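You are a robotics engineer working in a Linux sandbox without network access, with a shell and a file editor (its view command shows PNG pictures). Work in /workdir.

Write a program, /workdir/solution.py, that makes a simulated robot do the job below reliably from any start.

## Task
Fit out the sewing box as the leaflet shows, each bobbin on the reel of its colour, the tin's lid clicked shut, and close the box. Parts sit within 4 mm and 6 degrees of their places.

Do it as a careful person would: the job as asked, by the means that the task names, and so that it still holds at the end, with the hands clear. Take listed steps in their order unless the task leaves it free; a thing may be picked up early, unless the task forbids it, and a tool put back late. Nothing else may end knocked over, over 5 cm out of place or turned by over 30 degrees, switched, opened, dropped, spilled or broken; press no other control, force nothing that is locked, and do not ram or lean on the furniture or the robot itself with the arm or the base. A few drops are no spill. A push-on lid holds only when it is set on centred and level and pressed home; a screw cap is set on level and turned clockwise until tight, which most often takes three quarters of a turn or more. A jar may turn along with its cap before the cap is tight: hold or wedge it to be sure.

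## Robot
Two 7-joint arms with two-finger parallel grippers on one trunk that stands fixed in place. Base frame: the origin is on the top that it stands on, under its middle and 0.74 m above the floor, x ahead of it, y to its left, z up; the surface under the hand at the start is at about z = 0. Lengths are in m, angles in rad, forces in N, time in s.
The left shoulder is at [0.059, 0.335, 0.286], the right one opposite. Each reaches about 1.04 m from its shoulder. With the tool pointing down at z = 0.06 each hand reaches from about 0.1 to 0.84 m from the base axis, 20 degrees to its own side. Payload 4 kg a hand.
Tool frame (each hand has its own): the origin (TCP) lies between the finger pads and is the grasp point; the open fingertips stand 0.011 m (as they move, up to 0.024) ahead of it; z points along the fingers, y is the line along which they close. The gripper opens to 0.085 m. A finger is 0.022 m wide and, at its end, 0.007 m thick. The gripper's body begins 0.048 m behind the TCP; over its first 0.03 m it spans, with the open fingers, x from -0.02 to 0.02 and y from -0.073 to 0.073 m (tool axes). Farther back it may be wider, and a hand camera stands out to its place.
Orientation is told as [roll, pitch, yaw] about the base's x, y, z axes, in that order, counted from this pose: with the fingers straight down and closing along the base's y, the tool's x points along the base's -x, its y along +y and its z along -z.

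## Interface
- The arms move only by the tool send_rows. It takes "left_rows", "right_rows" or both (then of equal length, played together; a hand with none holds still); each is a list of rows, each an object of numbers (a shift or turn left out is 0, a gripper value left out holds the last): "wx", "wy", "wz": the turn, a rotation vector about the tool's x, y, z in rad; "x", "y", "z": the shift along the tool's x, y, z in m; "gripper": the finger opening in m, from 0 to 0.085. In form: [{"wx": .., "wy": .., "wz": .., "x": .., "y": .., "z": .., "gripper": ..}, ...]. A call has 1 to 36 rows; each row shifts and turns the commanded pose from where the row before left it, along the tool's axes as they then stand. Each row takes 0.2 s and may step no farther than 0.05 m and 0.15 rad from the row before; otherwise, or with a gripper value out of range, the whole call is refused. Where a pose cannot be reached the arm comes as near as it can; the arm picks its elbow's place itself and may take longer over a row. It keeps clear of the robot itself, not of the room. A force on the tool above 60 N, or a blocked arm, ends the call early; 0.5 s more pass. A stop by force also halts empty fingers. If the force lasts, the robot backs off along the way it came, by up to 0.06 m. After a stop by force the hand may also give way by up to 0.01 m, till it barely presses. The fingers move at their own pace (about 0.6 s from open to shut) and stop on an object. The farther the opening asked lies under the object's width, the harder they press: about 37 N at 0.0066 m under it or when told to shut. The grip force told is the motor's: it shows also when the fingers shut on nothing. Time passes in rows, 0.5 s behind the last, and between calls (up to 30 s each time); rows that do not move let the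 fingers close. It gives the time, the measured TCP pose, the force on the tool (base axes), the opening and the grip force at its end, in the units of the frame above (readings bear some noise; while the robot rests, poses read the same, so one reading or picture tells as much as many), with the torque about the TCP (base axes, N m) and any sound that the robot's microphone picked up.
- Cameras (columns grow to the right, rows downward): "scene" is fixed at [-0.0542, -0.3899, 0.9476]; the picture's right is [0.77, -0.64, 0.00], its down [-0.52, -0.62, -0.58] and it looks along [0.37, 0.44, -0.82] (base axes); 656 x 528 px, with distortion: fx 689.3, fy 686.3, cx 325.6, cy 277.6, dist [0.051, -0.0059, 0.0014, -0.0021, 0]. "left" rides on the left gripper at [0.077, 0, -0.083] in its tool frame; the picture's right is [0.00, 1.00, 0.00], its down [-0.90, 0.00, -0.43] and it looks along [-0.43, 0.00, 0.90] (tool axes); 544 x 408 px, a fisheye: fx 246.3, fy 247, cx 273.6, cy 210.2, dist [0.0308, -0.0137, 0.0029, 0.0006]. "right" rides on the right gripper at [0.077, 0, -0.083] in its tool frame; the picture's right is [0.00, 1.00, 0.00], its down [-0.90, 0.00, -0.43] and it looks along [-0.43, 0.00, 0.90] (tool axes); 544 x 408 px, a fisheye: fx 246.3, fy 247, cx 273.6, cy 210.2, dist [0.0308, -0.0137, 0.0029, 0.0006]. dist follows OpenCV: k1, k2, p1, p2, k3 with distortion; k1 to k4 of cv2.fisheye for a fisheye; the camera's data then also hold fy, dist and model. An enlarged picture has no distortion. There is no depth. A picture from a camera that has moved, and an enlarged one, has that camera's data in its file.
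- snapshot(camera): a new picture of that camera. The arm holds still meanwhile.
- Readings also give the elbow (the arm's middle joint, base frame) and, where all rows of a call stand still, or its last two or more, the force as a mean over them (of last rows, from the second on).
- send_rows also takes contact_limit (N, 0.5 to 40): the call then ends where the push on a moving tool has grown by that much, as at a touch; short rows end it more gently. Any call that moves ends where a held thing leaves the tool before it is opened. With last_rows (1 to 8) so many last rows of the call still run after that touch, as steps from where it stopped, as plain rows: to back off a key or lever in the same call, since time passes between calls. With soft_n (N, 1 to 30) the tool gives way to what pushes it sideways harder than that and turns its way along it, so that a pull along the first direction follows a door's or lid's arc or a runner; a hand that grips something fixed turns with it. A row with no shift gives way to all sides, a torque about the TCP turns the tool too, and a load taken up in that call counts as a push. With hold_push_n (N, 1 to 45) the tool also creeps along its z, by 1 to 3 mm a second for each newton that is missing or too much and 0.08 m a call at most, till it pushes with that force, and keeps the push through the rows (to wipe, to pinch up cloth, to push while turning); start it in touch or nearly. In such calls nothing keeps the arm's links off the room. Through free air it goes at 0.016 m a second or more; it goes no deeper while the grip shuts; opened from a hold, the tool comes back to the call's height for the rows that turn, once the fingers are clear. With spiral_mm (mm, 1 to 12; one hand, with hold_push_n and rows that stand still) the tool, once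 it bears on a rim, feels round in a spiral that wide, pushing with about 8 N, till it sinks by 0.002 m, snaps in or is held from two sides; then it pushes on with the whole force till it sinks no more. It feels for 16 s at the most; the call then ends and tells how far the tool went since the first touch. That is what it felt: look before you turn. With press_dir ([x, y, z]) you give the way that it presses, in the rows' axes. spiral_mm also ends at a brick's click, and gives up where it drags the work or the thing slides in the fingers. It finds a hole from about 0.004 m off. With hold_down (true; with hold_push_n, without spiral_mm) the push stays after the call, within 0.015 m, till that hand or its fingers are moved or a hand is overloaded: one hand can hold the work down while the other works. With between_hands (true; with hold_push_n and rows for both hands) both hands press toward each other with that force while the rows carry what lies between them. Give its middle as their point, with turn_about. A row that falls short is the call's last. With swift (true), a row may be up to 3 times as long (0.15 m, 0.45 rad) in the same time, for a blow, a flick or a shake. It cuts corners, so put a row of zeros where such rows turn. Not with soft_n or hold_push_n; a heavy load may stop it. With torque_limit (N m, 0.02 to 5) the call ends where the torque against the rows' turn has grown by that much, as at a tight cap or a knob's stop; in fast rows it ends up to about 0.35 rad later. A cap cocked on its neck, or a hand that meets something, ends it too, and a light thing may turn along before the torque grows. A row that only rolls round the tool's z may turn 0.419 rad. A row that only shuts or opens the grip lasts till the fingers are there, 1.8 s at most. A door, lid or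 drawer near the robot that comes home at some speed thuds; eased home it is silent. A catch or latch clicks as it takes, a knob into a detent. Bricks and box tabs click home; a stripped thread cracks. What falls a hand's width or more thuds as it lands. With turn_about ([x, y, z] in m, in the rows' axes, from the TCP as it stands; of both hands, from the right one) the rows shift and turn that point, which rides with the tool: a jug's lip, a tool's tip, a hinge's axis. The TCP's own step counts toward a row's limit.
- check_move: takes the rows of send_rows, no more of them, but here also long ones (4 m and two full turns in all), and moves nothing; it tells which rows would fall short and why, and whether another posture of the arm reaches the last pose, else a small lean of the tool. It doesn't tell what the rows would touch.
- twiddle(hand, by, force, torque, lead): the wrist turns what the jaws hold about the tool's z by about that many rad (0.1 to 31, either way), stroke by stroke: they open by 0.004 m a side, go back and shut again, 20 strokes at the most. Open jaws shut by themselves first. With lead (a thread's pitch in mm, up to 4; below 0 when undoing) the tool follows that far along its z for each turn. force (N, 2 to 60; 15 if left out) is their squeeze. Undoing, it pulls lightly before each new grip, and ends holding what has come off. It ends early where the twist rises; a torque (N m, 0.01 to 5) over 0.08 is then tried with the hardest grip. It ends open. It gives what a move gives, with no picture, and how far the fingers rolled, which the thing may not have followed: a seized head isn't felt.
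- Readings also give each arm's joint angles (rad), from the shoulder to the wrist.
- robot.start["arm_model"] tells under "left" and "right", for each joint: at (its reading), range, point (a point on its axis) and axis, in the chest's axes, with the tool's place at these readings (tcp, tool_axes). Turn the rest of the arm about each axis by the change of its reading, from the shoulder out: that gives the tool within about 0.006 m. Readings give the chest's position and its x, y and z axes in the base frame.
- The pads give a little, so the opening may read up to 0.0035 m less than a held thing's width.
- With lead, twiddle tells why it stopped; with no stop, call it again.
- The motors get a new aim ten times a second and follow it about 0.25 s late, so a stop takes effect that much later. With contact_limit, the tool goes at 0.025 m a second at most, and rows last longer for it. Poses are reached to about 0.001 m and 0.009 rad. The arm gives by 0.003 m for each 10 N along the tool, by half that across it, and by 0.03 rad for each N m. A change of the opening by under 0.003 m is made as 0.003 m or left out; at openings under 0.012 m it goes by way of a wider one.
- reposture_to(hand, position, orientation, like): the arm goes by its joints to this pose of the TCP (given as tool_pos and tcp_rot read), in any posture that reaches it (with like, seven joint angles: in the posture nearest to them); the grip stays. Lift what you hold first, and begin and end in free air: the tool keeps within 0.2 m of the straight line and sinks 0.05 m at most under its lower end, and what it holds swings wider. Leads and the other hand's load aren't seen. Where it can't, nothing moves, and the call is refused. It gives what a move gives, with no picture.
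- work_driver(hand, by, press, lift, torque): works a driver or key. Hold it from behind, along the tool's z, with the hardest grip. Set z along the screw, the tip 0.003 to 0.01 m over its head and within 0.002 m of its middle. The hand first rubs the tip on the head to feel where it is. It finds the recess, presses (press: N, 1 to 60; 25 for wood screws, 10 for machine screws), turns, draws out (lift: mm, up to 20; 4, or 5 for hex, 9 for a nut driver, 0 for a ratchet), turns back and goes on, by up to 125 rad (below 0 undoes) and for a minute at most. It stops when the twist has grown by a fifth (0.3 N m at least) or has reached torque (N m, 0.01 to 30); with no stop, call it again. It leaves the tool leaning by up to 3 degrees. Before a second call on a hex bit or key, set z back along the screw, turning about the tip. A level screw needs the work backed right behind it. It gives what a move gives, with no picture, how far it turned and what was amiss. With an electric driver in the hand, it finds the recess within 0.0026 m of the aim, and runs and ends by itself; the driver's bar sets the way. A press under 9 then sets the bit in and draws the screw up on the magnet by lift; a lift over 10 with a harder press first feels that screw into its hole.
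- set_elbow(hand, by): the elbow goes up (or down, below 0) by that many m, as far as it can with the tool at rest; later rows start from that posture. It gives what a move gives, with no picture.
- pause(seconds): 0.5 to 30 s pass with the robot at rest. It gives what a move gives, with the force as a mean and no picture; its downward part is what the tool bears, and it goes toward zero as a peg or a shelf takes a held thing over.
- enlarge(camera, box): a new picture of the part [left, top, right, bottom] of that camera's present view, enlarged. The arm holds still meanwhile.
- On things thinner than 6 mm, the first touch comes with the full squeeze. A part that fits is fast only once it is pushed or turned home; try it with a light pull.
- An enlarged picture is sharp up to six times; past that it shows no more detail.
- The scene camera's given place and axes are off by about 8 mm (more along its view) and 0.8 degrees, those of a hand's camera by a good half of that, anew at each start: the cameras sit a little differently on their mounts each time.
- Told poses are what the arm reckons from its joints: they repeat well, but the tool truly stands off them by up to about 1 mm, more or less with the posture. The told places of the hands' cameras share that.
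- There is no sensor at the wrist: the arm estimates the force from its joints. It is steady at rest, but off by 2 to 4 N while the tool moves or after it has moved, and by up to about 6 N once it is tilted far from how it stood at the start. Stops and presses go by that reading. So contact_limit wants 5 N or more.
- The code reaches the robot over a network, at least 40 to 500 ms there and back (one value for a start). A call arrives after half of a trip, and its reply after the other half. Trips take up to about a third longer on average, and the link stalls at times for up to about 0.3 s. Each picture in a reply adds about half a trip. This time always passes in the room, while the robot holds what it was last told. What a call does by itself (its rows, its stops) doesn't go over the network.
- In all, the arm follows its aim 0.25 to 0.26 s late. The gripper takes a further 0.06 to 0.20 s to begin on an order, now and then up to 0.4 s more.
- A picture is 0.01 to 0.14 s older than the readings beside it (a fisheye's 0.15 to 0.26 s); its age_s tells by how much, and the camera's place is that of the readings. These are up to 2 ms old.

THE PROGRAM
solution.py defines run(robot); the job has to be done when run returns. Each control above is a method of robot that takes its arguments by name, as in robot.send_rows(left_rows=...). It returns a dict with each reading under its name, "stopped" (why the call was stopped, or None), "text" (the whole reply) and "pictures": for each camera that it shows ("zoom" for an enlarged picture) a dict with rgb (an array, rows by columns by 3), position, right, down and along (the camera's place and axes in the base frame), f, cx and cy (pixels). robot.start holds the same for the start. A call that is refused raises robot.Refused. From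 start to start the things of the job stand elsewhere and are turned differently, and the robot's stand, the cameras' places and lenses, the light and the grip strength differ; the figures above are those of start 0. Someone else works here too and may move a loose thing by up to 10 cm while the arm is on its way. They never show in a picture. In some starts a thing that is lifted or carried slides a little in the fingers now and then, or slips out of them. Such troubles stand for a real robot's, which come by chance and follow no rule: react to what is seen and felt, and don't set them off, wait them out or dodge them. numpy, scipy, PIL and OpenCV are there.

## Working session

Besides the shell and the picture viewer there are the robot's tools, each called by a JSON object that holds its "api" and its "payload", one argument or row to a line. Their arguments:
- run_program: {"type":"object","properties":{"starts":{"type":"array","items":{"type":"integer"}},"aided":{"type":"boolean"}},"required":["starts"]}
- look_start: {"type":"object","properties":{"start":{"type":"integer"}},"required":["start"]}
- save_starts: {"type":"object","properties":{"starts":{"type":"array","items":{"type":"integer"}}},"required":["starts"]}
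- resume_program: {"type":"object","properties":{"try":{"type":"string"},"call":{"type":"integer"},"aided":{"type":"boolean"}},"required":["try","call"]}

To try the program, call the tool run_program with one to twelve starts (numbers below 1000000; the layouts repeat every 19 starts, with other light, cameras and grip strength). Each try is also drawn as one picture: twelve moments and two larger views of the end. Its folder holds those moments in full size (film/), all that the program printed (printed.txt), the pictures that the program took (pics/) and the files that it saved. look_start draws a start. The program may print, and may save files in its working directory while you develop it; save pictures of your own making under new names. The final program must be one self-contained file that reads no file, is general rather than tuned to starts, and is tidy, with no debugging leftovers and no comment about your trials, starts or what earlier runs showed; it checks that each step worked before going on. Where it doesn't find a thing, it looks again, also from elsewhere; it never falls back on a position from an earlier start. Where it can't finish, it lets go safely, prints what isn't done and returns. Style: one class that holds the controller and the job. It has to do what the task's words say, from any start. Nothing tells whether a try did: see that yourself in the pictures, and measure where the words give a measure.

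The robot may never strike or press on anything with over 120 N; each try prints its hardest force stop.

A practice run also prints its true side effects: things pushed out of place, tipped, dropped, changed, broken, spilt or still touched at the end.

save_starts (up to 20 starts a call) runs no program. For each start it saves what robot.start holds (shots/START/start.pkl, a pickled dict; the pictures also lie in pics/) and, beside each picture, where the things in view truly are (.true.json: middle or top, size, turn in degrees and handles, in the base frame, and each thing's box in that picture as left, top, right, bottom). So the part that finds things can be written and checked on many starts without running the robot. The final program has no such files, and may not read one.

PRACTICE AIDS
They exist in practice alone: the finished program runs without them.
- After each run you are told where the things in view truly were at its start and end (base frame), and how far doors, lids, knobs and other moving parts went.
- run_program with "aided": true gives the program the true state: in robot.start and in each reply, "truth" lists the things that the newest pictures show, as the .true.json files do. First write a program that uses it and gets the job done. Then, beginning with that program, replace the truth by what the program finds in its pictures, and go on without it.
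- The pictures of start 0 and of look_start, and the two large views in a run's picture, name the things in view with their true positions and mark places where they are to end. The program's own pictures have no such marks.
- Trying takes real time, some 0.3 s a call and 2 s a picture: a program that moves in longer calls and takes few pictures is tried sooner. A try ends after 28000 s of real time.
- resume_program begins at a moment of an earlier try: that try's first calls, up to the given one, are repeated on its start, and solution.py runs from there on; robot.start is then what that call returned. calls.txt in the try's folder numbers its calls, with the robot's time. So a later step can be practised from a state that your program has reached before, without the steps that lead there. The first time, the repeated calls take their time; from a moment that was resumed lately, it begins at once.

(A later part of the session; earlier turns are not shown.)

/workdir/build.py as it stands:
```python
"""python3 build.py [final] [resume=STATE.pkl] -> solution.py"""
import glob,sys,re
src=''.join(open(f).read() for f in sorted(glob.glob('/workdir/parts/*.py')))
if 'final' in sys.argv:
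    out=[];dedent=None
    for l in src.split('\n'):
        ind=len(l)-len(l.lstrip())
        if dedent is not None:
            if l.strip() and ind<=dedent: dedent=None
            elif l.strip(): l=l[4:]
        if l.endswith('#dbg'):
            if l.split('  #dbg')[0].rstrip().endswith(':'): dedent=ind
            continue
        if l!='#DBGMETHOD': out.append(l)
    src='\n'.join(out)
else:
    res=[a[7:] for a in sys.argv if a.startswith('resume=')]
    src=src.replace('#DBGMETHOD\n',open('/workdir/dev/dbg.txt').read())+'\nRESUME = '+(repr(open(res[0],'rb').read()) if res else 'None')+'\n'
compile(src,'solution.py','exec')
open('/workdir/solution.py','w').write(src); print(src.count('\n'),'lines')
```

```bash
cd /workdir && python3 build.py final && awk 'length>120' solution.py | wc -l; python3 dev/unused.py; grep -n -i "dbg\|debug\|start [0-9]\|trial\|pickle\|open(" solution.py; sed -n 1,358p solution.py
```

```text
1870 lines
0
unused def __init__
unused local lose self
936:        trials = [(0.48, self.correction, [])]
938:            self.box.pose, self.correction, self.gauge = guess @ frame(yaw=turn), dict(trials[0][1]), []
939:            trials.append((self.add_gauge(views), self.correction, self.gauge))
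940:        _, self.correction, self.gauge = max(trials, key=lambda trial: trial[0])
"""Fits out the sewing box as its leaflet shows and closes it.

The hand cameras are calibrated on the box, every part is found by fitting its
known outline to pictures, and each is carried to its place and checked there.
Tables are in millimetres; all else is in metres and radians.
"""
from copy import copy
from itertools import combinations, islice, product
from types import SimpleNamespace as Record

import cv2
import numpy as np
from numpy.linalg import inv, norm
from scipy import ndimage
from scipy.spatial import ConvexHull, cKDTree
from scipy.spatial.transform import Rotation

MM = 0.001
SIDE = {"left": 1, "right": -1}
OTHER = {"left": "right", "right": "left"}
DOWN = np.diag([-1.0, 1.0, -1.0, 1.0])
ROW = ("x", "y", "z", "wx", "wy", "wz")
UP = np.array([0, 0, 1.0, 0, 0, 0])
STILL = {"x": 0.0}
ROUGH = np.array([0.0008] * 3 + [0.006] * 3)  # how closely an arm meets its aim
SLIDING = (0.002, 0.002, 0, 0, 0, 0.02)  # how far a thing that stands on something may be off its known pose
STANDING = (0.002, 0.002, 0.001, 0, 0, 0.01)  # the same for the box, which also shows how high the hand truly is
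LOOSE = (0.002, 0.002, 0.002, 0.03, 0.03, 0.03)  # the same for a thing that may lean
TOLERANCE = 0.004  # how far a part may sit from its place
UPRIGHT = 0.12  # a thing that leans less counts as standing
ROUNDS = 14  # how many steps a part may take to get to its place
HIGH = 0.35
HOVER = 0.08  # how far a hand stands back from a thing to look at it
LIFT = 0.09
SPARE, RELEASE = 0.012, 0.008  # how much wider than a thing the fingers open to take it and to leave it
TIGHT = 0.004  # the same to take it out of the box
PARK = {"left": (0.35, 0.52, HIGH, 0, 0, 1.2), "right": (0.30, -0.55, HIGH, 0, 0, -1.3)}
READY = {"left": (0.42, 0.28, 0.38, 0, 0, 0.8), "right": (0.42, -0.28, 0.38, 0, 0, -0.8)}
STATIONS = {  # x, y and yaw of the tool, from where the hand's camera overlooks the table
    "left": ((0.45, 0.50, 0.8), (0.33, 0.56, 2.2), (0.28, 0.25, 3.3), (0.42, 0.35, 1.57), (0.45, 0.22, 0.1),
             (0.25, 0.10, 0.0)),
    "right": ((0.48, -0.20, -0.1), (0.48, 0.10, 0.0), (0.40, 0.15, -1.57), (0.27, 0.08, -3.0), (0.25, -0.22, -3.3),
              (0.48, -0.10, -1.7), (0.25, -0.08, 0.0))}


def frame(x=0.0, y=0.0, z=0.0, roll=0.0, pitch=0.0, yaw=0.0):
    """The rigid motion with this shift and these turns about x, y and z."""
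    motion = np.eye(4)
    (cr, cp, cy), (sr, sp, sy) = np.cos([roll, pitch, yaw]), np.sin([roll, pitch, yaw])
    motion[:3] = [[cy * cp, cy * sp * sr - sy * cr, cy * sp * cr + sy * sr, x],
                  [sy * cp, sy * sp * sr + cy * cr, sy * sp * cr - cy * sr, y],
                  [-sp, cp * sr, cp * cr, z]]
    return motion


def moved(motion, points):
    return points @ motion[:3, :3].T + motion[:3, 3]


def heading(motion):
    return np.arctan2(motion[1, 0], motion[0, 0])


def tool_at(pose):
    """The tool's frame for a pose of a hand."""
    return frame(*pose) @ DOWN


def pose_of(tool, near):
    """The pose of a hand that has this tool frame, with the yaw that is nearest to near."""
    roll, pitch, yaw = Rotation.from_matrix((tool @ DOWN)[:3, :3]).as_euler("xyz")
    return np.array([*tool[:3, 3], roll, pitch, near + (yaw - near + np.pi) % (2 * np.pi) - np.pi])


def backed(pose, length):
    """The pose after drawing back along the fingers."""
    return pose - length * np.r_[tool_at(pose)[:3, 2], 0, 0, 0]


def steps(way, length, angle):
    """The poses of a way, filled in so that no step is longer or turns more than this."""
    poses = [np.array(way[0], float)]
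    for goal in way[1:]:
        change = goal - poses[-1]
        count = int(max(norm(change[:3]) / length, abs(change[3:]).sum() / angle)) + 1
        poses += list(np.linspace(poses[-1], goal, count + 1)[1:])
    return poses


def arm(hand, tool):
    """The wrist's bearing and distance from the shoulder, and its bend when the elbow is up."""
    x, y, z = tool[:3, 3] - 0.3095 * tool[:3, 2] - [0.06, SIDE[hand] * 0.33, 0.286]
    bearing, span = np.arctan2(y, x), norm([x, y, z])
    dip = np.arccos(np.clip((span ** 2 + 0.3143 ** 2 - 0.4208 ** 2) / (2 * 0.3143 * span), -1, 1)) - np.arcsin(z / span)
    return bearing, span, np.arccos(frame(pitch=dip, yaw=bearing)[:3, 0] @ tool[:3, 2])


def middle_yaw(hand, tool):
    """The yaw at which the arm's last joint stands in the middle of its range."""
    return arm(hand, tool)[0] + SIDE[hand] * np.pi


def strain(hand, pose):
    """How near a pose is to the arm's limits: 0 where it is easy, over 1 where it is out of reach."""
    bearing, span, bend = arm(hand, tool_at(pose))
    mast = np.array([-0.07, -SIDE[hand] * 0.33])
    along = np.array([np.cos(bearing), np.sin(bearing)])
    apart = norm(mast - along * np.clip(mast @ along, 0, span))
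    return max(0, (0.32 - span) / 0.068, (span - 0.64) / 0.08, (bend - 1.7) / 0.3, (0.17 - apart) / 0.07,
               (abs(pose[5] - bearing - SIDE[hand] * np.pi) - 2.2) / 0.8)


def line(start, end, step=5.0):
    """Points along a straight edge, each followed by its direction."""
    start, end = np.array(start, float), np.array(end, float)
    length = norm(end - start)
    count = max(2, round(length / step))
    along = (np.arange(count)[:, None] + 0.5) / count
    return np.hstack([(start + along * (end - start)) * MM, np.tile((end - start) / length, (count, 1))])


def loop(corners, step=5.0):
    return np.vstack([line(a, b, step) for a, b in zip(corners, corners[1:] + corners[:1])])


def rectangle(half_x, half_y, z, step=5.0):
    return loop([(-half_x, -half_y, z), (half_x, -half_y, z), (half_x, half_y, z), (-half_x, half_y, z)], step)


def circle(radius, z, x=0.0, y=0.0):
    turn = np.linspace(0, 2 * np.pi, int(16 + 1.5 * radius), endpoint=False)
    cos, sin = np.cos(turn), np.sin(turn)
    return np.stack([(x + radius * cos) * MM, (y + radius * sin) * MM, z * MM + 0 * turn, -sin, cos, 0 * turn], 1)


def block(x0, x1, y0, y1, z0, z1):
    """A solid: middle, half sizes, and a radius that rounds it to an upright cylinder."""
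    return [(x0 + x1) / 2, (y0 + y1) / 2, (z0 + z1) / 2, abs(x1 - x0) / 2, abs(y1 - y0) / 2, abs(z1 - z0) / 2, 1e4]


def drum(radius, z0, z1, x=0.0, y=0.0):
    return [x, y, (z0 + z1) / 2, radius, radius, (z1 - z0) / 2, radius]


def walls(half_x, half_y, thickness, z0, z1):
    """Four blocks around an open rectangle."""
    out_x, out_y = half_x + thickness, half_y + thickness
    return [solid for s in (-1, 1) for solid in (block(s * half_x, s * out_x, -out_y, out_y, z0, z1),
                                                 block(-out_x, out_x, s * half_y, s * out_y, z0, z1))]


def shape(solids, edges=(), flanks=(), dome=None):
    """The outlines of upright cones' flanks (x, y, r0, z0, r1, z1) and of a dome (r, z0, z1) depend on the eye."""
    solids = np.array(solids, float) * MM
    points = surface(solids)
    middle = (points.min(0) + points.max(0)) / 2
    return Record(solids=solids, surface=points, hull=points[ConvexHull(points).vertices], middle=middle,
                  radius=norm(points - middle, axis=1).max(), edges=np.vstack([np.zeros((0, 6)), *edges]),
                  flanks=flanks, dome=dome, aspects=None)


def turned(profile, rings, dome=None):
    """A round shape from its profile (radius, height) and the circles that show on it."""
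    bands = [(a, b) for a, b in zip(profile, profile[1:]) if b[1] > a[1]]
    return shape([drum(min(a[0], b[0]), a[1], b[1]) for a, b in bands], [circle(*ring) for ring in rings],
                 [(0, 0, *a, *b) for a, b in bands if not dome or a[1] < dome[1]], dome)


def meeting(solids, starts, ways):
    """After what share of its way each ray first meets a solid; infinite where it meets none."""
    start, way = starts[..., None, :] - solids[:, :3], ways[..., None, :] + 1e-9
    half = solids[:, 3:6] - [0.15 * MM, 0.15 * MM, 0.02 * MM]
    a, b = (-half - start) / way, (half - start) / way
    speed = (way[..., :2] ** 2).sum(-1)
    middle = -(start[..., :2] * way[..., :2]).sum(-1) / speed
    chord = middle ** 2 - ((start[..., :2] ** 2).sum(-1) - (solids[:, 6] - 0.15 * MM) ** 2) / speed
    chord = np.sqrt(np.maximum(chord, 0))
    enter = np.maximum(np.maximum(np.minimum(a, b).max(-1), middle - chord), 0)
    leave = np.minimum(np.maximum(a, b).min(-1), middle + chord)
    return np.where(leave > enter + 1e-4, enter, np.inf).min(-1)


def hidden(solids, points, eye):
    """Which points the solids hide from the eye."""
    return meeting(solids, points, eye - points) < 1


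def distance(solids, points):
    """How far each point is from the nearest solid; below zero inside."""
    offset = points[:, None] - solids[:, :3]
    beyond = np.abs(offset) - solids[:, 3:6]
    flat = np.maximum(norm(np.maximum(beyond[..., :2], 0), axis=2) + np.minimum(beyond[..., :2].max(2), 0),
                      norm(offset[..., :2], axis=2) - solids[:, 6])
    up = beyond[..., 2]
    return (np.hypot(np.maximum(flat, 0), np.maximum(up, 0)) + np.minimum(np.maximum(flat, up), 0)).min(1)


def outline(form, eye):
    """The shape's edges together with the outlines of its round faces as seen from the eye."""
    edges = [form.edges]
    for x, y, r0, z0, r1, z1 in form.flanks:
        ex, ey, ez = eye / MM - [x, y, 0]
        nearness = (r0 + (r1 - r0) / (z1 - z0) * (ez - z0)) / np.hypot(ex, ey)
        for side in (-1, 1) if abs(nearness) < 0.9 and z1 - z0 > 2 else ():
            turn = np.arctan2(ey, ex) + side * np.arccos(nearness)
            cos, sin = np.cos(turn), np.sin(turn)
            edges.append(line((x + r0 * cos, y + r0 * sin, z0), (x + r1 * cos, y + r1 * sin, z1), 3.0))
    if form.dome:
        radius, z0, z1 = form.dome
        scale = np.array([1, 1, (z1 - z0) / radius])
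        sight = (eye - [0, 0, z0 * MM]) / scale
        ring = circle(radius, radius ** 2 * MM / norm(sight)).reshape(-1, 2, 3)
        ring = (ring @ np.vstack([np.linalg.svd(sight[None])[2][1:], sight / norm(sight)]) * scale).reshape(-1, 6)
        edges.append(ring[ring[:, 2] > -0.1 * MM * radius] + z0 * MM * UP)
    return np.vstack(edges)


def surface(solids):
    """Points that cover the solids' tops and sides."""
    points = []
    for x, y, z, half_x, half_y, half_z, radius in solids:
        u, v = (a.ravel() for a in np.meshgrid(*(np.linspace(-h, h, int(h / 0.003) + 2) for h in (half_x, half_y))))
        scale = np.minimum(1, radius / (np.hypot(u, v) + 1e-9))
        rim = (abs(u) == half_x) | (abs(v) == half_y)
        for depth in np.linspace(0, 2 * half_z, int(half_z / 0.007) + 2):
            points.append(np.stack([x + u * scale, y + v * scale, z + half_z - depth + 0 * u], 1)[rim | (depth == 0)])
    return np.vstack(points)


def spiral(count):
    """Evenly spread shares from 0 to 1, each with a bearing as a complex number."""
    return (np.arange(count) + 0.5) / count, np.exp(2.39996j * np.arange(count))


def aspects(form):
    """How a shape looks from many directions: points on its edges and on its faces."""
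    if form.aspects is None:
        share, bearing = spiral(200)
        flat = bearing * np.sqrt(1 - (2 * share - 1) ** 2)
        sights, edges, faces = np.stack([flat.real, flat.imag, 2 * share - 1], 1), [], []
        share, bearing = spiral(1500)
        flat = form.radius * np.sqrt(share) * bearing
        for sight in sights:
            eye = form.middle + max(0.25, 3 * form.radius) * sight
            seen = outline(form, eye)
            seen = seen[~hidden(form.solids, seen[:, :3], eye)]
            edges.append(seen[np.linspace(0, len(seen) - 1, 48).astype(int)])
            ways = form.middle - eye + np.stack([flat.real, flat.imag], 1) @ np.linalg.svd(sight[None])[2][1:]
            reach = meeting(form.solids, eye, ways)
            hits = eye + ways[reach < np.inf] * reach[reach < np.inf, None]
            faces.append(hits[np.linspace(0, len(hits) - 1, 32).astype(int)])
        edges = np.float32(edges)
        form.aspects = Record(sights=np.float32(sights), points=np.hstack([edges[..., :3], np.float32(faces)]),
                              along=edges[..., 3:])
    return form.aspects


def coat_at(coats, heights):
    """Which of a thing's colours shows at each of these heights on it."""
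    return np.searchsorted(list(coats), heights / MM + 0.1).clip(1) - 1


def lean(pose):
    """The angle between a thing's axis and the vertical."""
    return np.arccos(np.clip(pose[2, 2], -1, 1))


def lowest(solids, place):
    """The height of the solids' lowest corner."""
    return (moved(place, solids[:, :3])[:, 2] - solids[:, 3:6] @ abs(place[2, :3])).min()


def grounded(form, pose):
    """The pose moved up or down till the shape touches the table."""
    return frame(z=-moved(pose, form.hull)[:, 2].min()) @ pose


def gripper(opening):
    """The solids of fingers, body, wrist and camera in the tool's frame; the camera comes last."""
    half, tip = opening / 2 / MM, fingertip(opening) / MM
    fingers = [solid for s in (-1, 1) for solid in (
        block(-11, 11, s * half, s * (half + 7.5), tip - 37.5, tip),
        block(-11, 11, s * half, s * (half + 15), tip - 37.5, tip - 24),
        block(-19, 19, s * 0.8 * half, s * (half + 30), -48, tip - 34),
        block(-19, 19, s * 20, s * max(half + 30, 56), -48, -30))]
    return MM * np.array(fingers + [block(-20, 20, -73, 73, -80, -48), drum(46, -360, -78),
                                    block(40, 80, -47, 47, -180, -130), block(40, 104, -16, 16, -122, -74)])


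def fingertip(opening):
    """How far the fingertips stand ahead of the tool's point."""
    return np.sqrt(0.0575 ** 2 - (opening / 2 - 0.005) ** 2) - 0.0332


PEGS = (90, 45, 0, -45, -90)
GUIDES = ([block(8 + s * 2.9, 8 + s * 8, t * 114.2, t * 120, 8, 32) for s in (-1, 1) for t in (-1, 1)]
          + [block(-80, -74.2, t * 40 + s * 2.9, t * 40 + s * 8, 8, 32) for s in (-1, 1) for t in (-1, 1)])
BOX = shape(
    [block(-88, 88, -128, 128, 0, 8.3), *walls(80, 120, 11, 1.7, 22), *walls(80, 120, 5.2, 8, 32),
     *walls(80, 120, 2.2, 8, 36), *GUIDES, drum(13.5, 8, 18, -20), drum(6, 8, 20, -56), drum(5, 20, 23, -56)],
    [rectangle(*size, 8) for size in ((91, 131, 1.7), (91, 131, 22), (85.2, 125.2, 22), (85.2, 125.2, 32),
                                      (82.2, 122.2, 36), (80, 120, 36), (80, 120, 8.3))]
    + [circle(13.5, 20, -20), circle(9.3, 18, -20), circle(3.4, 23, -56)],
    [(-20, 0, 13.5, 8.3, 13.5, 20), (-56, 0, 6, 8.3, 6, 19)])
LID = shape(
    [block(-91, 91, -131, 131, 0, 63), block(-78, 78, -119, 119, 63, 67), block(-8, 8, -50, 50, 87, 100.5)],
    [rectangle(91, 131, 0), rectangle(91, 131, 63), rectangle(78, 119, 67), rectangle(8, 50.5, 100.5, 3)]
    + [line((x, y, 0), (x, y, 63)) for x in (-91, 91) for y in (-131, 131)])
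LONG_DIVIDER = shape(
    [block(-2.5, 2.5, -119.5, 119.5, 0, 20), block(-2.5, 2.5, -37, 37, 0, 40),
     block(-2.5, 2.5, 43, 119.5, 0, 40), block(-2.5, 2.5, -119.5, -43, 0, 40)],
    [loop([(x, y, z) for y, z in ((-119.5, 0), (-119.5, 40), (-43, 40), (-43, 20), (-37, 20), (-37, 40), (37, 40),
                                  (37, 20), (43, 20), (43, 40), (119.5, 40), (119.5, 0))], 4) for x in (-2.5, 2.5)]
    + [line((-2, y, z), (2, y, z), 1) for y, z in product((-119.5, -43, -37, 37, 43, 119.5), (40,))])
SHORT_DIVIDER = shape(
    [block(-2.5, 2.5, -49, 49, 21, 40), block(-2.5, 2.5, -49, 35.3, 0, 40), block(-2.5, 2.5, 41.1, 49, 0, 40)],
    [loop([(x, y, z) for y, z in ((-49, 0), (-49, 40), (49, 40), (49, 0), (41.1, 0), (41.1, 21), (35.3, 21),
                                  (35.3, 0))], 3) for x in (-2.5, 2.5)]
    + [line((-2, y, z), (2, y, z), 1) for y, z in product((-49, 49), (0, 40))])
LONG_NOTCHES, SHORT_NOTCH = (
    shape(divider.solids / MM, [line((x, y, z), (x, y, z + 20), 1) for x, y in product((-2.5, 2.5), sides)])
    for divider, sides, z in ((LONG_DIVIDER, (-43, -37, 37, 43), 20), (SHORT_DIVIDER, (35.3, 41.1), 0)))
RACK = shape([block(-17, 17, -33, 33, -6, 16)])
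RAIL = shape(
    [block(-28, 28, -118.5, 118.5, 0, 6.4), *(drum(2.75, 6, 67.5, 0, y) for y in PEGS)],
    [rectangle(28, 118.5, 0), rectangle(28, 118.5, 6.4)],
    [(0, y, *flank) for y in PEGS for flank in ((2.75, 6.4, 2.75, 63.5), (2.75, 63.5, 1.5, 67.7))])
REEL = turned([(12.9, 0), (12.9, 3.1), (12.1, 3.1), (12.1, 40.7), (12.9, 40.7), (12.9, 43.8)],
              [(12.1, 3.1), (12.9, 40.7), *product((12.9, 10.7, 5.45), (0, 43.8))])
BOBBIN = turned([(10, 0), (10, 1.4), (9.4, 1.4), (9.4, 10.2), (10, 10.2), (10, 11.3)],
                [(10, 0.3), (9.4, 1.4), (10, 11.3), (3.15, 11.3), (3.15, 0)])
NEEDLE_CASE = turned([(8.9, 0), (8.9, 51.5), (6, 55.3), (2, 57.3)],
                     [(8.9, 0), (8.9, 37), (8.9, 41)], (8.9, 51.5, 57.5))
THIMBLE = turned([(9.6, 0), (9.6, 2), (8.9, 4), (7.9, 17.5), (5, 21.4)],
                 [(9.6, 0), (7.6, 0), (5.4, 21.4)], (8, 17.5, 22.5))
CUSHION = turned([(22.5, 0), (23.2, 17), (22.5, 20), (22.2, 25), (18, 32), (11, 35.5), (3, 37)],
                 [(22.5, 0), (22.5, 19.7)], (22.5, 25, 37.5))
TIN = turned([(23.5, 0), (23.5, 21), (21.5, 21), (21.5, 27)], [(23.5, 0), (23.5, 21), (21.5, 27), (20.3, 27)])
TIN_LID = turned([(25.1, 0), (25.1, 10.5), (23.2, 13.2)], [(25.1, 0), (22.5, 0), (23.2, 13.2), (19.1, 13.2)])
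SHEET = shape([block(0, 2, -210, 210, 0, 300)],
              [loop([(0, -210, 5), (0, 210, 5), (0, 210, 302), (0, -210, 302)], 10)])
TRUNK = shape([drum(52, 0, 55), block(-50, 50, -38, 38, 50, 85), block(-110, 75, -27, 27, 85, 104),
               block(-80, 15, -16, 16, 100, 900), drum(47, 0, 700, 60, 330), drum(47, 0, 700, 60, -330)])

# Colours against the bare table: log ratios of brightness, red to green and green to blue.
THREADS = {  # the thread, a reel's label, a bobbin's flange
    "red": ((-1.2, 0.9, -0.03), (-0.7, 0.76, 0.1), (0.05, 0.01, -0.09)),
    "yellow": ((-0.85, 0.18, 1.0), (-0.25, 0.15, 0.72), (0.05, -0.015, -0.015)),
    "green": ((-1.3, -0.49, 0.36), (-0.7, -0.33, 0.36), (0.05, -0.08, -0.065)),
    "blue": ((-1.3, -0.21, -0.5), (-0.55, -0.13, -0.45), (0.05, -0.06, -0.11)),
    "purple": ((-1.05, 0.31, -0.62), (-0.5, 0.27, -0.4), (0.05, -0.04, -0.125))}
TABLE, FELT, GINGHAM, STEEL = (-0.1, 0.005, 0.01), (-0.15, -0.1, 0.01), (-0.22, -0.05, -0.09), (-0.25, 0.04, 0.055)
OAK, WALNUT, BEECH = (-0.68, 0.27, 0.28), (-0.75, 0.26, 0.19), (-0.4, 0.16, 0.22)
MIRRORED_WOOD = (-0.55, 0.12, 0.21)  # how steel shows in the box
PINK, TEAL, CREAM = (-0.32, 0.63, -0.28), (-0.85, -0.52, -0.04), (0, 0.035, 0.09)


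def part(name, form, coats, base, place, catches, width, tips, shifts=(0,), notches=None, symmetric=True,
```

```bash
cd /workdir && grep -v "#dbg" parts/5_move.py; grep -v "#dbg" parts/6_plan.py
```

```text
    # Moving

    def tool(self, hand):
        return tool_at([*self.state[f"{hand}_tool_pos"], *self.state[f"{hand}_tcp_rot"]])

    def opening(self, hand):
        return self.state[f"{hand}_gripper_width"]

    def pose(self, hand):
        tool = self.tool(hand)
        return pose_of(tool, middle_yaw(hand, tool) - SIDE[hand] * self.state[f"{hand}_joint angles"][6])

    def rows(self, hand, way, length, angle):
        tools = [tool_at(pose) for pose in steps([self.aimed[hand], *way], length, angle)]
        changes = [inv(a) @ b for a, b in zip(tools, tools[1:])]
        return [dict(zip(ROW, map(float, [*change[:3, 3], *Rotation.from_matrix(change[:3, :3]).as_rotvec()])))
                for change in changes]

    def send(self, hand, rows, goal=None, **options):
        """Plays rows that lead to the goal; returns why the robot stopped, if it did.

        The arm meets its aim only roughly, so a small difference between the two counts but in part.
        """
        self.state = self.robot.send_rows(**{f"{hand}_rows": rows}, **options)
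        self.aimed[hand] = self.pose(hand)
        self.clicked |= "snap" in self.state["text"] or "click" in self.state["text"]
        if goal is not None:
            miss = goal - self.aimed[hand]
            miss[2] *= not self.state["stopped"]
            self.aimed[hand] += 0.7 * np.clip(miss, -ROUGH, ROUGH)
        if self.held:
            self.held.thing.pose = self.tool(self.held.hand) @ self.held.grip
            if self.opening(self.held.hand) < self.held.opening / 2:
                thing, self.held = self.held.thing, None
                raise self.lose(thing, "has slipped out of the fingers")
        return self.state["stopped"]

    def move(self, hand, way, length=0.04, opening=None):
        """Follows a way through free air and comes to rest."""
        poses = steps([self.aimed[hand], *way], length, 0.13)[1:]
        for first in range(0, len(poses), 35):
            piece = poses[first:first + 35]
            rows = self.rows(hand, piece, 1, 1) + [STILL]
            if opening is not None:
                rows[0]["gripper"] = float(opening)
            if self.send(hand, rows, piece[-1]):
                raise RuntimeError(f"the {hand} arm was stopped: {self.state['stopped']}")
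            if norm(self.pose(hand)[:3] - piece[-1][:3]) > 0.012:
                raise RuntimeError(f"the {hand} arm fell short of its goal")

    def draw_back(self, hand):
        """Draws a hand back along its fingers, as far as the arm goes."""
        self.send(hand, self.rows(hand, [backed(self.aimed[hand], HOVER)], 0.015, 1) + [STILL])

    def feel(self, hand, goal, length, force=7):
        """Goes to a pose in steps of this length; returns whether it touched something on the way."""
        rows = self.rows(hand, [goal], max(length, norm((goal - self.aimed[hand])[:3]) / 34), 0.05)
        return bool(self.send(hand, rows + [STILL], goal, contact_limit=force))

    def push_down(self, hand, force):
        """Presses straight down. The arm gives outward as it does, so the press is aimed a little at its shoulder."""
        way = frame(pitch=0.22, yaw=arm(hand, self.tool(hand))[0])[:3, 2]
        self.send(hand, [STILL] * 3, self.aimed[hand] - UP, hold_push_n=force,
                  press_dir=(-way @ self.tool(hand)[:3, :3]).tolist())

    def set_fingers(self, hand, opening):
        self.send(hand, [{"gripper": float(np.clip(opening, 0, 0.085))}, STILL], self.aimed[hand])

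    def reaches(self, hand, way):
        """Asks the robot whether the arm can follow this way."""
        text = self.robot.check_move(**{f"{hand}_rows": self.rows(hand, way, 0.3, 1.0)[:36]})["text"]
        return "every row is in reach" in text

    def load(self, hand):
        return self.held if self.held and self.held.hand == hand else None

    def way_to(self, hand, goal):
        load = self.load(hand)
        way = self.route(hand, self.pose(hand), np.array(goal), self.obstacles(load and load.thing, hand), load)
        if way is None:
            raise RuntimeError(f"the {hand} hand has no clear way")
        return way

    def go(self, hand, goal, opening=None):
        """Takes a hand to a pose on a clear way; if the arm can't follow that or gets twisted, it starts afresh."""
        way = self.way_to(hand, goal)
        if self.reaches(hand, way):
            self.move(hand, way, opening=opening)
            if self.load(hand) or not self.twisted(hand):
                return
        self.stand_ready(hand)
        self.move(hand, self.way_to(hand, goal), opening=opening)

    def travel(self, hand, goal, opening=None):
        self.park(OTHER[hand])
        self.go(hand, goal, opening)

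    def parked(self, hand):
        return norm(self.pose(hand)[:3] - PARK[hand][:3]) < 0.02

    def twisted(self, hand):
        """Whether an arm has drifted far from its plain posture."""
        _, shoulder, upper_arm, _, forearm, wrist, _ = self.state[f"{hand}_joint angles"]
        return shoulder < -0.25 or abs(upper_arm) > 1.2 or abs(forearm) > 1.6 or wrist < 0

    def park(self, hand):
        """Takes an empty hand out of the way, and untwists its arm."""
        if not self.load(hand) and not self.parked(hand):
            self.go(hand, READY[hand])
            self.move(hand, [np.array(PARK[hand])])

    def stand_ready(self, hand):
        """Lifts a hand and gives its arm the plain posture, with the elbow up and the wrist unwound."""
        pose = self.aimed[hand] = self.pose(hand)
        self.send(hand, self.rows(hand, [pose + max(0, READY[hand][2] - pose[2]) * UP], 0.04, 1) + [STILL])
        goal = np.array(READY[hand])
        bearing = arm(hand, tool_at(goal))[0]
        like = [-SIDE[hand] * bearing, 0.4, 0, 1.5, 0, 1.3, np.pi - SIDE[hand] * (goal[5] - bearing)]
        self.state = self.robot.reposture_to(hand=hand, position=goal[:3].tolist(), orientation=goal[3:].tolist(),
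                                             like=[float(angle) for angle in like])
        self.aimed[hand] = self.pose(hand)

    # Planning

    def obstacles(self, but=None, hand=None):
        """Points that cover all that a hand must keep clear of; for a given hand also the other, if that is loaded."""
        fence, load = self.grid(0.025, (0, 0.6), (-0.8, 0.8)).reshape(-1, 3), hand and self.load(OTHER[hand])
        holder = [moved(self.tool(load.hand), surface(gripper(load.width)))] if load else []
        return np.vstack([TRUNK.surface, self.sheets, self.racks, self.clutter, *holder,
                          fence[:, [2, 1, 0]] + [0.70, 0, 0], fence[:, [1, 2, 0]] + [0, self.wall, 0],
                          *(moved(thing.pose, thing.shape.surface) for thing in self.known(but))])

    @staticmethod
    def clearance(solids, place, points, enough=0.025):
        """How far the solids keep from the points."""
        points = moved(inv(place), points)
        low, high = (solids[:, :3] - solids[:, 3:6]).min(0), (solids[:, :3] + solids[:, 3:6]).max(0)
        points = points[((points > low - enough) & (points < high + enough)).all(1)]
        return distance(solids, points).min(initial=enough)

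    def room(self, pose, points, load=None, opening=0.085):
        """How far a hand keeps from the table, and it and its load from the points."""
        tool, solids = tool_at(pose), gripper(load.width if load else opening)
        room = min(self.clearance(solids, tool, points), lowest(solids, tool) + MM)
        return min(room, self.clearance(load.thing.shape.solids, tool @ load.grip, points)) if load else room

    def route(self, hand, start, goal, points, load=None):
        """The shortest of some simple ways between two poses that is within reach and keeps clear."""
        ways = [[goal]]
        for height in (0.16, 0.24, HIGH):
            up, over = (pose + max(0, height - pose[2]) * UP for pose in (start, goal))
            twist = np.mean([pose[5] - middle_yaw(hand, tool_at(pose)) for pose in (start, goal)])
            ways += [[up, over, goal], [up, goal], [over, goal]]
            for x, y in ((0.33, 0.0), (0.38, 0.25), (0.33, 0.48), (0.28, -0.15)):
                via = np.r_[x, SIDE[hand] * y, (up + over)[2:] / 2]
                via[5] = middle_yaw(hand, tool_at(via)) + twist
                ways += [[up, via, over, goal], [via, over, goal], [up, via, goal]]
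        ways.sort(key=lambda way: norm(np.diff([start, *way], axis=0)[:, :3], axis=1).sum())
        ends = [(pose[:3], self.room(pose, points, load) - MM) for pose in (start, goal)]
        limit = max(1, strain(hand, start), strain(hand, goal)) + 0.01
        for margin in (0.024, 0.008):
            for way in ways:
                poses = steps([start, *way], 0.02, 0.15)
                if all(strain(hand, pose) < limit for pose in poses) and all(
                        self.room(pose, points, load) > min(margin, *(room + 0.05 * norm(pose[:3] - end)
                                                                      for end, room in ends)) for pose in poses):
                    return way
        return None

    @staticmethod
    def side_holds(thing, tilt, makeshift):
        """Ways to hold a thing by its sides, each with the tool's frame in the thing's.

        A tilted pad meets the thing with its lower corner. Makeshift holds, good enough to set it aside,
        may also be higher up or off the pads' middle.
        """
        tips, offsets = thing.tips, [7 * MM * (tilt > 0)]
        if makeshift and thing.shape is not LID:
            top = thing.shape.hull[:, 2].max()
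            tips, offsets = [*tips, 0.45 * top, 0.6 * top], [0, -3 * MM, 3 * MM, -7 * MM, 7 * MM]
        depth = 3 * MM * (tilt > 1.25)
        return [Record(width=thing.width, cost=(0.03 if makeshift else 0.15) * rank,
                       tool=frame(shift, 0, tip + 4 * MM * np.sin(tilt), pitch=sign * tilt) @ DOWN
                       @ frame(sign * offset, 0, depth - fingertip(thing.width)))
                for rank, (tip, offset, shift) in enumerate(product(tips, offsets, thing.shifts))
                for sign in ((1, -1) if tilt else (1,))]

    @staticmethod
    def end_holds(thing):
        """Ways to hold a thing that lies on its side by its top and its bottom."""
        length, height = thing.shape.hull[:, 1:].max(0)
        offsets = length * np.array([0.6, -0.6, 0.8, -0.8] if thing.plan else [0, 0.35, -0.35])
        depth = min(5 * MM, thing.width / 2 - MM)
        return [Record(width=height, cost=0.05 * rank,
                       tool=frame(z=height / 2, roll=roll) @ frame(offset, 0, depth - fingertip(height)))
                for rank, offset in enumerate(offsets) for roll in (np.pi / 2, -np.pi / 2)]

    def stances(self, thing, place, hold, points, spare):
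        """For each hand the turns about the thing's axis at which it can take this hold there, best first."""
        found, solids = {hand: [] for hand in SIDE}, gripper(hold.width + spare)
        points = points[norm(points[:, :2] - place[:2, 3], axis=1) < 0.45 + points[:, 2]]
        middle = moved(place, thing.shape.middle)
        around, close = (points[norm(points - middle, axis=1) < reach] for reach in (0.12, 0.06))
        turns = np.pi * (np.array([0.5, -0.5]) if thing.plan else np.arange(24) / 12)
        for turn in turns - np.pi / 2 * (thing.shape is RAIL and lean(thing.pose) > 1):
            tool = place @ frame(yaw=turn) @ hold.tool
            bottom, askew = lowest(solids, tool), abs(tool[2, 1]) > 0.55 + 0.2 * bool(thing.plan)
            if (askew or bottom < 0.8 * MM or lowest(solids[-4:], tool) < 5 * MM
                    or self.clearance(solids[:8], tool, close, 2 * MM) < MM):
                continue
            near = points[points[:, 2] > bottom - 3 * MM]
            room = min(self.clearance(solids[:-2], tool, near, 0.012), self.clearance(solids[-2:], tool, near) - 0.004)
            sight = np.linspace(middle, moved(tool, self.mount["left"][:3, 3]), 30)[6:]
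            blind = not thing.plan and cKDTree(sight).query(around)[0].min(initial=1) < 5 * MM
            for hand in SIDE if room > MM else ():
                pose = pose_of(tool, middle_yaw(hand, tool))
                effort = max(strain(hand, pose), strain(hand, backed(pose, HOVER)))
                if effort < 1:
                    again = sum(norm(pose - other) < 0.4 for other in thing.tried)
                    found[hand].append(Record(turn=turn, pose=pose, cost=effort ** 2 + 4 * MM / room + again + blind
                                              + 1.5 * abs(pose[3:5]).sum()))
        return {hand: sorted(options, key=lambda option: option.cost) for hand, options in found.items()}

    def inside(self, thing):
        """Whether a thing is within the box's walls."""
        x, y, z = moved(inv(self.box.pose) @ thing.pose, thing.shape.middle)
        return abs(x) < 0.08 and abs(y) < 0.12 and z < 0.08

    def options(self, thing, targets, holds, hands):
        """Ways to take a thing to one of the targets with one of the holds, each with its cost."""
        here, there, found = self.obstacles(thing, hands[0]), self.obstacles(thing), []
        yaws = {hand: self.pose(hand)[5] for hand in hands}
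        spare = RELEASE if thing.done else TIGHT if self.inside(thing) else SPARE
        for hold in holds:
            picks = self.stances(thing, thing.pose, hold, here, spare)
            for index, target in enumerate(targets) if any(picks[hand] for hand in hands) else ():
                puts = self.stances(thing, target, hold, there, RELEASE)
                for hand in hands:
                    cost = hold.cost + 0.05 * index + 0.1 * self.parked(hand)
                    found += [Record(hand=hand, hold=frame(yaw=put.turn) @ hold.tool, width=hold.width, target=target,
                                     spare=spare, spin=pick.turn - put.turn, pick=pick.pose, put=put.pose,
                                     cost=cost + pick.cost + put.cost
                                     + 0.04 * abs(pick.pose[5] - [put.pose[5], yaws[hand]]).sum())
                              for pick, put in product(picks[hand][:6], puts[hand][:6])
                              if thing.symmetric or pick.turn == put.turn]
        return found

    @staticmethod
    def above(pose, target):
        """The pose that holds a thing over its target, clear of all that the box holds."""
        return pose + max(0.03, 0.105 - target[2, 3]) * UP

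    def workable(self, thing, plan):
        """Whether the whole way of a plan is clear and within the arm's reach."""
        hand, load = plan.hand, Record(thing=thing, grip=inv(plan.hold), width=plan.width)
        points, hover, leave = self.obstacles(thing), backed(plan.pick, HOVER), backed(plan.put, HOVER)
        trunk = [self.clearance(thing.shape.solids, frame(z=z) @ thing.pose, TRUNK.surface) for z in (0, LIFT)]
        overhung = trunk[1] < min(0.012, trunk[0] - 0.003)
        plan.lift = [0.025 * UP, LIFT * UP + [0.06 * overhung, 0, 0, 0, 0, 0]]
        out, over = [plan.pick + step for step in plan.lift], self.above(plan.put, plan.target)
        sweeps = (([hover, plan.pick], None, plan.spare), (out, load, 0), ([over, plan.put], None, 0),
                  ([plan.put, leave], None, RELEASE))
        room = self.room(plan.pick, points, load)
        if any(self.room(pose, points, carried, plan.width + spare) < min(MM, room - MM if carried else 1)
               for way, carried, spare in sweeps for pose in steps(way, 0.015, 1)):
            return False
        there = self.route(hand, self.pose(hand), hover, self.obstacles(None, hand))
        across = there and self.route(hand, out[-1], over, points, load)
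        if not across:
            return False
        self.park(OTHER[hand])
        return self.reaches(hand, [*there, plan.pick] + [*out, *across, plan.put, leave] * (not self.held))

    def plan(self, thing, targets, makeshift=False, hands=tuple(SIDE)):
        """The best way to take a thing to one of the targets, with as little tilt as will do, or None."""
        found, slopes = [], np.array([lean(thing.pose), lean(targets[0])]) * (not thing.notches)
        tilts = [tilt for tilt in np.arange(0, np.pi, 0.25 - 0.1 * makeshift)
                 if abs(tilt - slopes).max() < 0.8 + 0.4 * makeshift and not (thing.notches and lean(targets[0]) > 0.7)]
        tilts.sort(key=lambda tilt: abs(tilt - slopes.mean()))
        families = [self.side_holds(thing, tilt, makeshift) for tilt in tilts]
        if lean(targets[0]) > 0.7 and (thing.top or thing.notches):
            families.append(self.end_holds(thing))
        for index, holds in enumerate(families):
            found, failed = sorted(found + self.options(thing, targets, holds, hands), key=lambda plan: plan.cost), []
            for plan in found:
                if plan.cost > 3 + index + 1.5 * np.ptp(slopes) and holds is not families[-1] or len(failed) > 7:
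                    break
                if not any(other.hand == plan.hand and norm(other.pick - plan.pick) + norm(other.put - plan.put) < 0.2
                           for other in failed):
                    if self.workable(thing, plan):
                        return plan
                    failed.append(plan)
                    plan.cost = np.inf
            found = [plan for plan in found if plan.cost < np.inf]
        return None

    @staticmethod
    def meetings(thing, hand):
        """Poses in which a hand can hold out a divider: a face looks up to it, the top edge up to the other hand."""
        spots, turns, faces = ((0.44, 0.15), (0.37, 0.17)), (0, 0.4, -0.4), (np.pi / 2, -np.pi / 2)
        return [frame(x, 0, z, SIDE[hand] * np.pi / 4, yaw=turn) @ frame(yaw=face) @ frame(*-thing.shape.middle)
                for (x, z), turn, face in product(spots, turns, faces)]

    def free_spots(self, thing, slope):
        """Poses on the table, leaning by slope, in which a thing can be left for a while; the roomiest first."""
        form, tree = thing.shape, cKDTree(self.obstacles(thing)[:, :2])
        cells = self.grid(0.02, (0.2, 0.5), (-0.25, 0.5)).reshape(-1, 3)
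        drop, found = 2 * MM * (lean(thing.pose) > UPRIGHT), []
        cells = cells if drop else cells[norm(cells[:, :2] - thing.pose[:2, 3], axis=1) > 0.06]
        for yaw in np.arange(8) * np.pi / 4 if thing.plan or slope else (0,):
            pose = frame(z=drop) @ grounded(form, frame(pitch=slope, yaw=yaw) @ frame(*-form.middle))
            cover = moved(pose, form.surface[::len(form.surface) // 150 + 1])
            room = tree.query((cells[:, None] + cover)[..., :2], distance_upper_bound=0.07)[0].min(1).clip(0, 0.07)
            found += [(0.1 * norm(cell - [0.33, 0, 0]) - free, frame(*cell) @ pose)
                      for cell, free in zip(cells, room) if free > 0.008]
        spots = []
        for _, spot in sorted(found, key=lambda option: option[0]):
            if all(norm(spot[:2, 3] - other[:2, 3]) / 0.08 + norm(spot[:3, 1] - other[:3, 1]) > 1 for other in spots):
                spots.append(spot)
        return spots[:6]
```

```bash
cd /workdir && sed -i '/def find_box(self/,/def add_gauge/{s/trials/fits/g; s/lambda trial: trial\[0\]/lambda fit: fit[0]/}' parts/4_find.py && python3 build.py final && sed -n '/def find_box(self/,/def add_gauge/p' solution.py && python3 -c "import solution" && cp solution.py bak/solution_final_037.py
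```

```text
1870 lines
    def find_box(self, views):
        """Finds the box, whichever way round it stands, and with it how the cameras roughly sit."""
        fits = [(0.48, self.correction, [])]
        for guess, turn in product(self.flat_candidates(self.box, views, [])[:1], (0, np.pi)):
            self.box.pose, self.correction, self.gauge = guess @ frame(yaw=turn), dict(fits[0][1]), []
            fits.append((self.add_gauge(views), self.correction, self.gauge))
        _, self.correction, self.gauge = max(fits, key=lambda fit: fit[0])
        if not self.gauge:
            raise RuntimeError("the box is not to be seen")
        self.box.pose = self.gauge[0].box

    def add_gauge(self, views):
```

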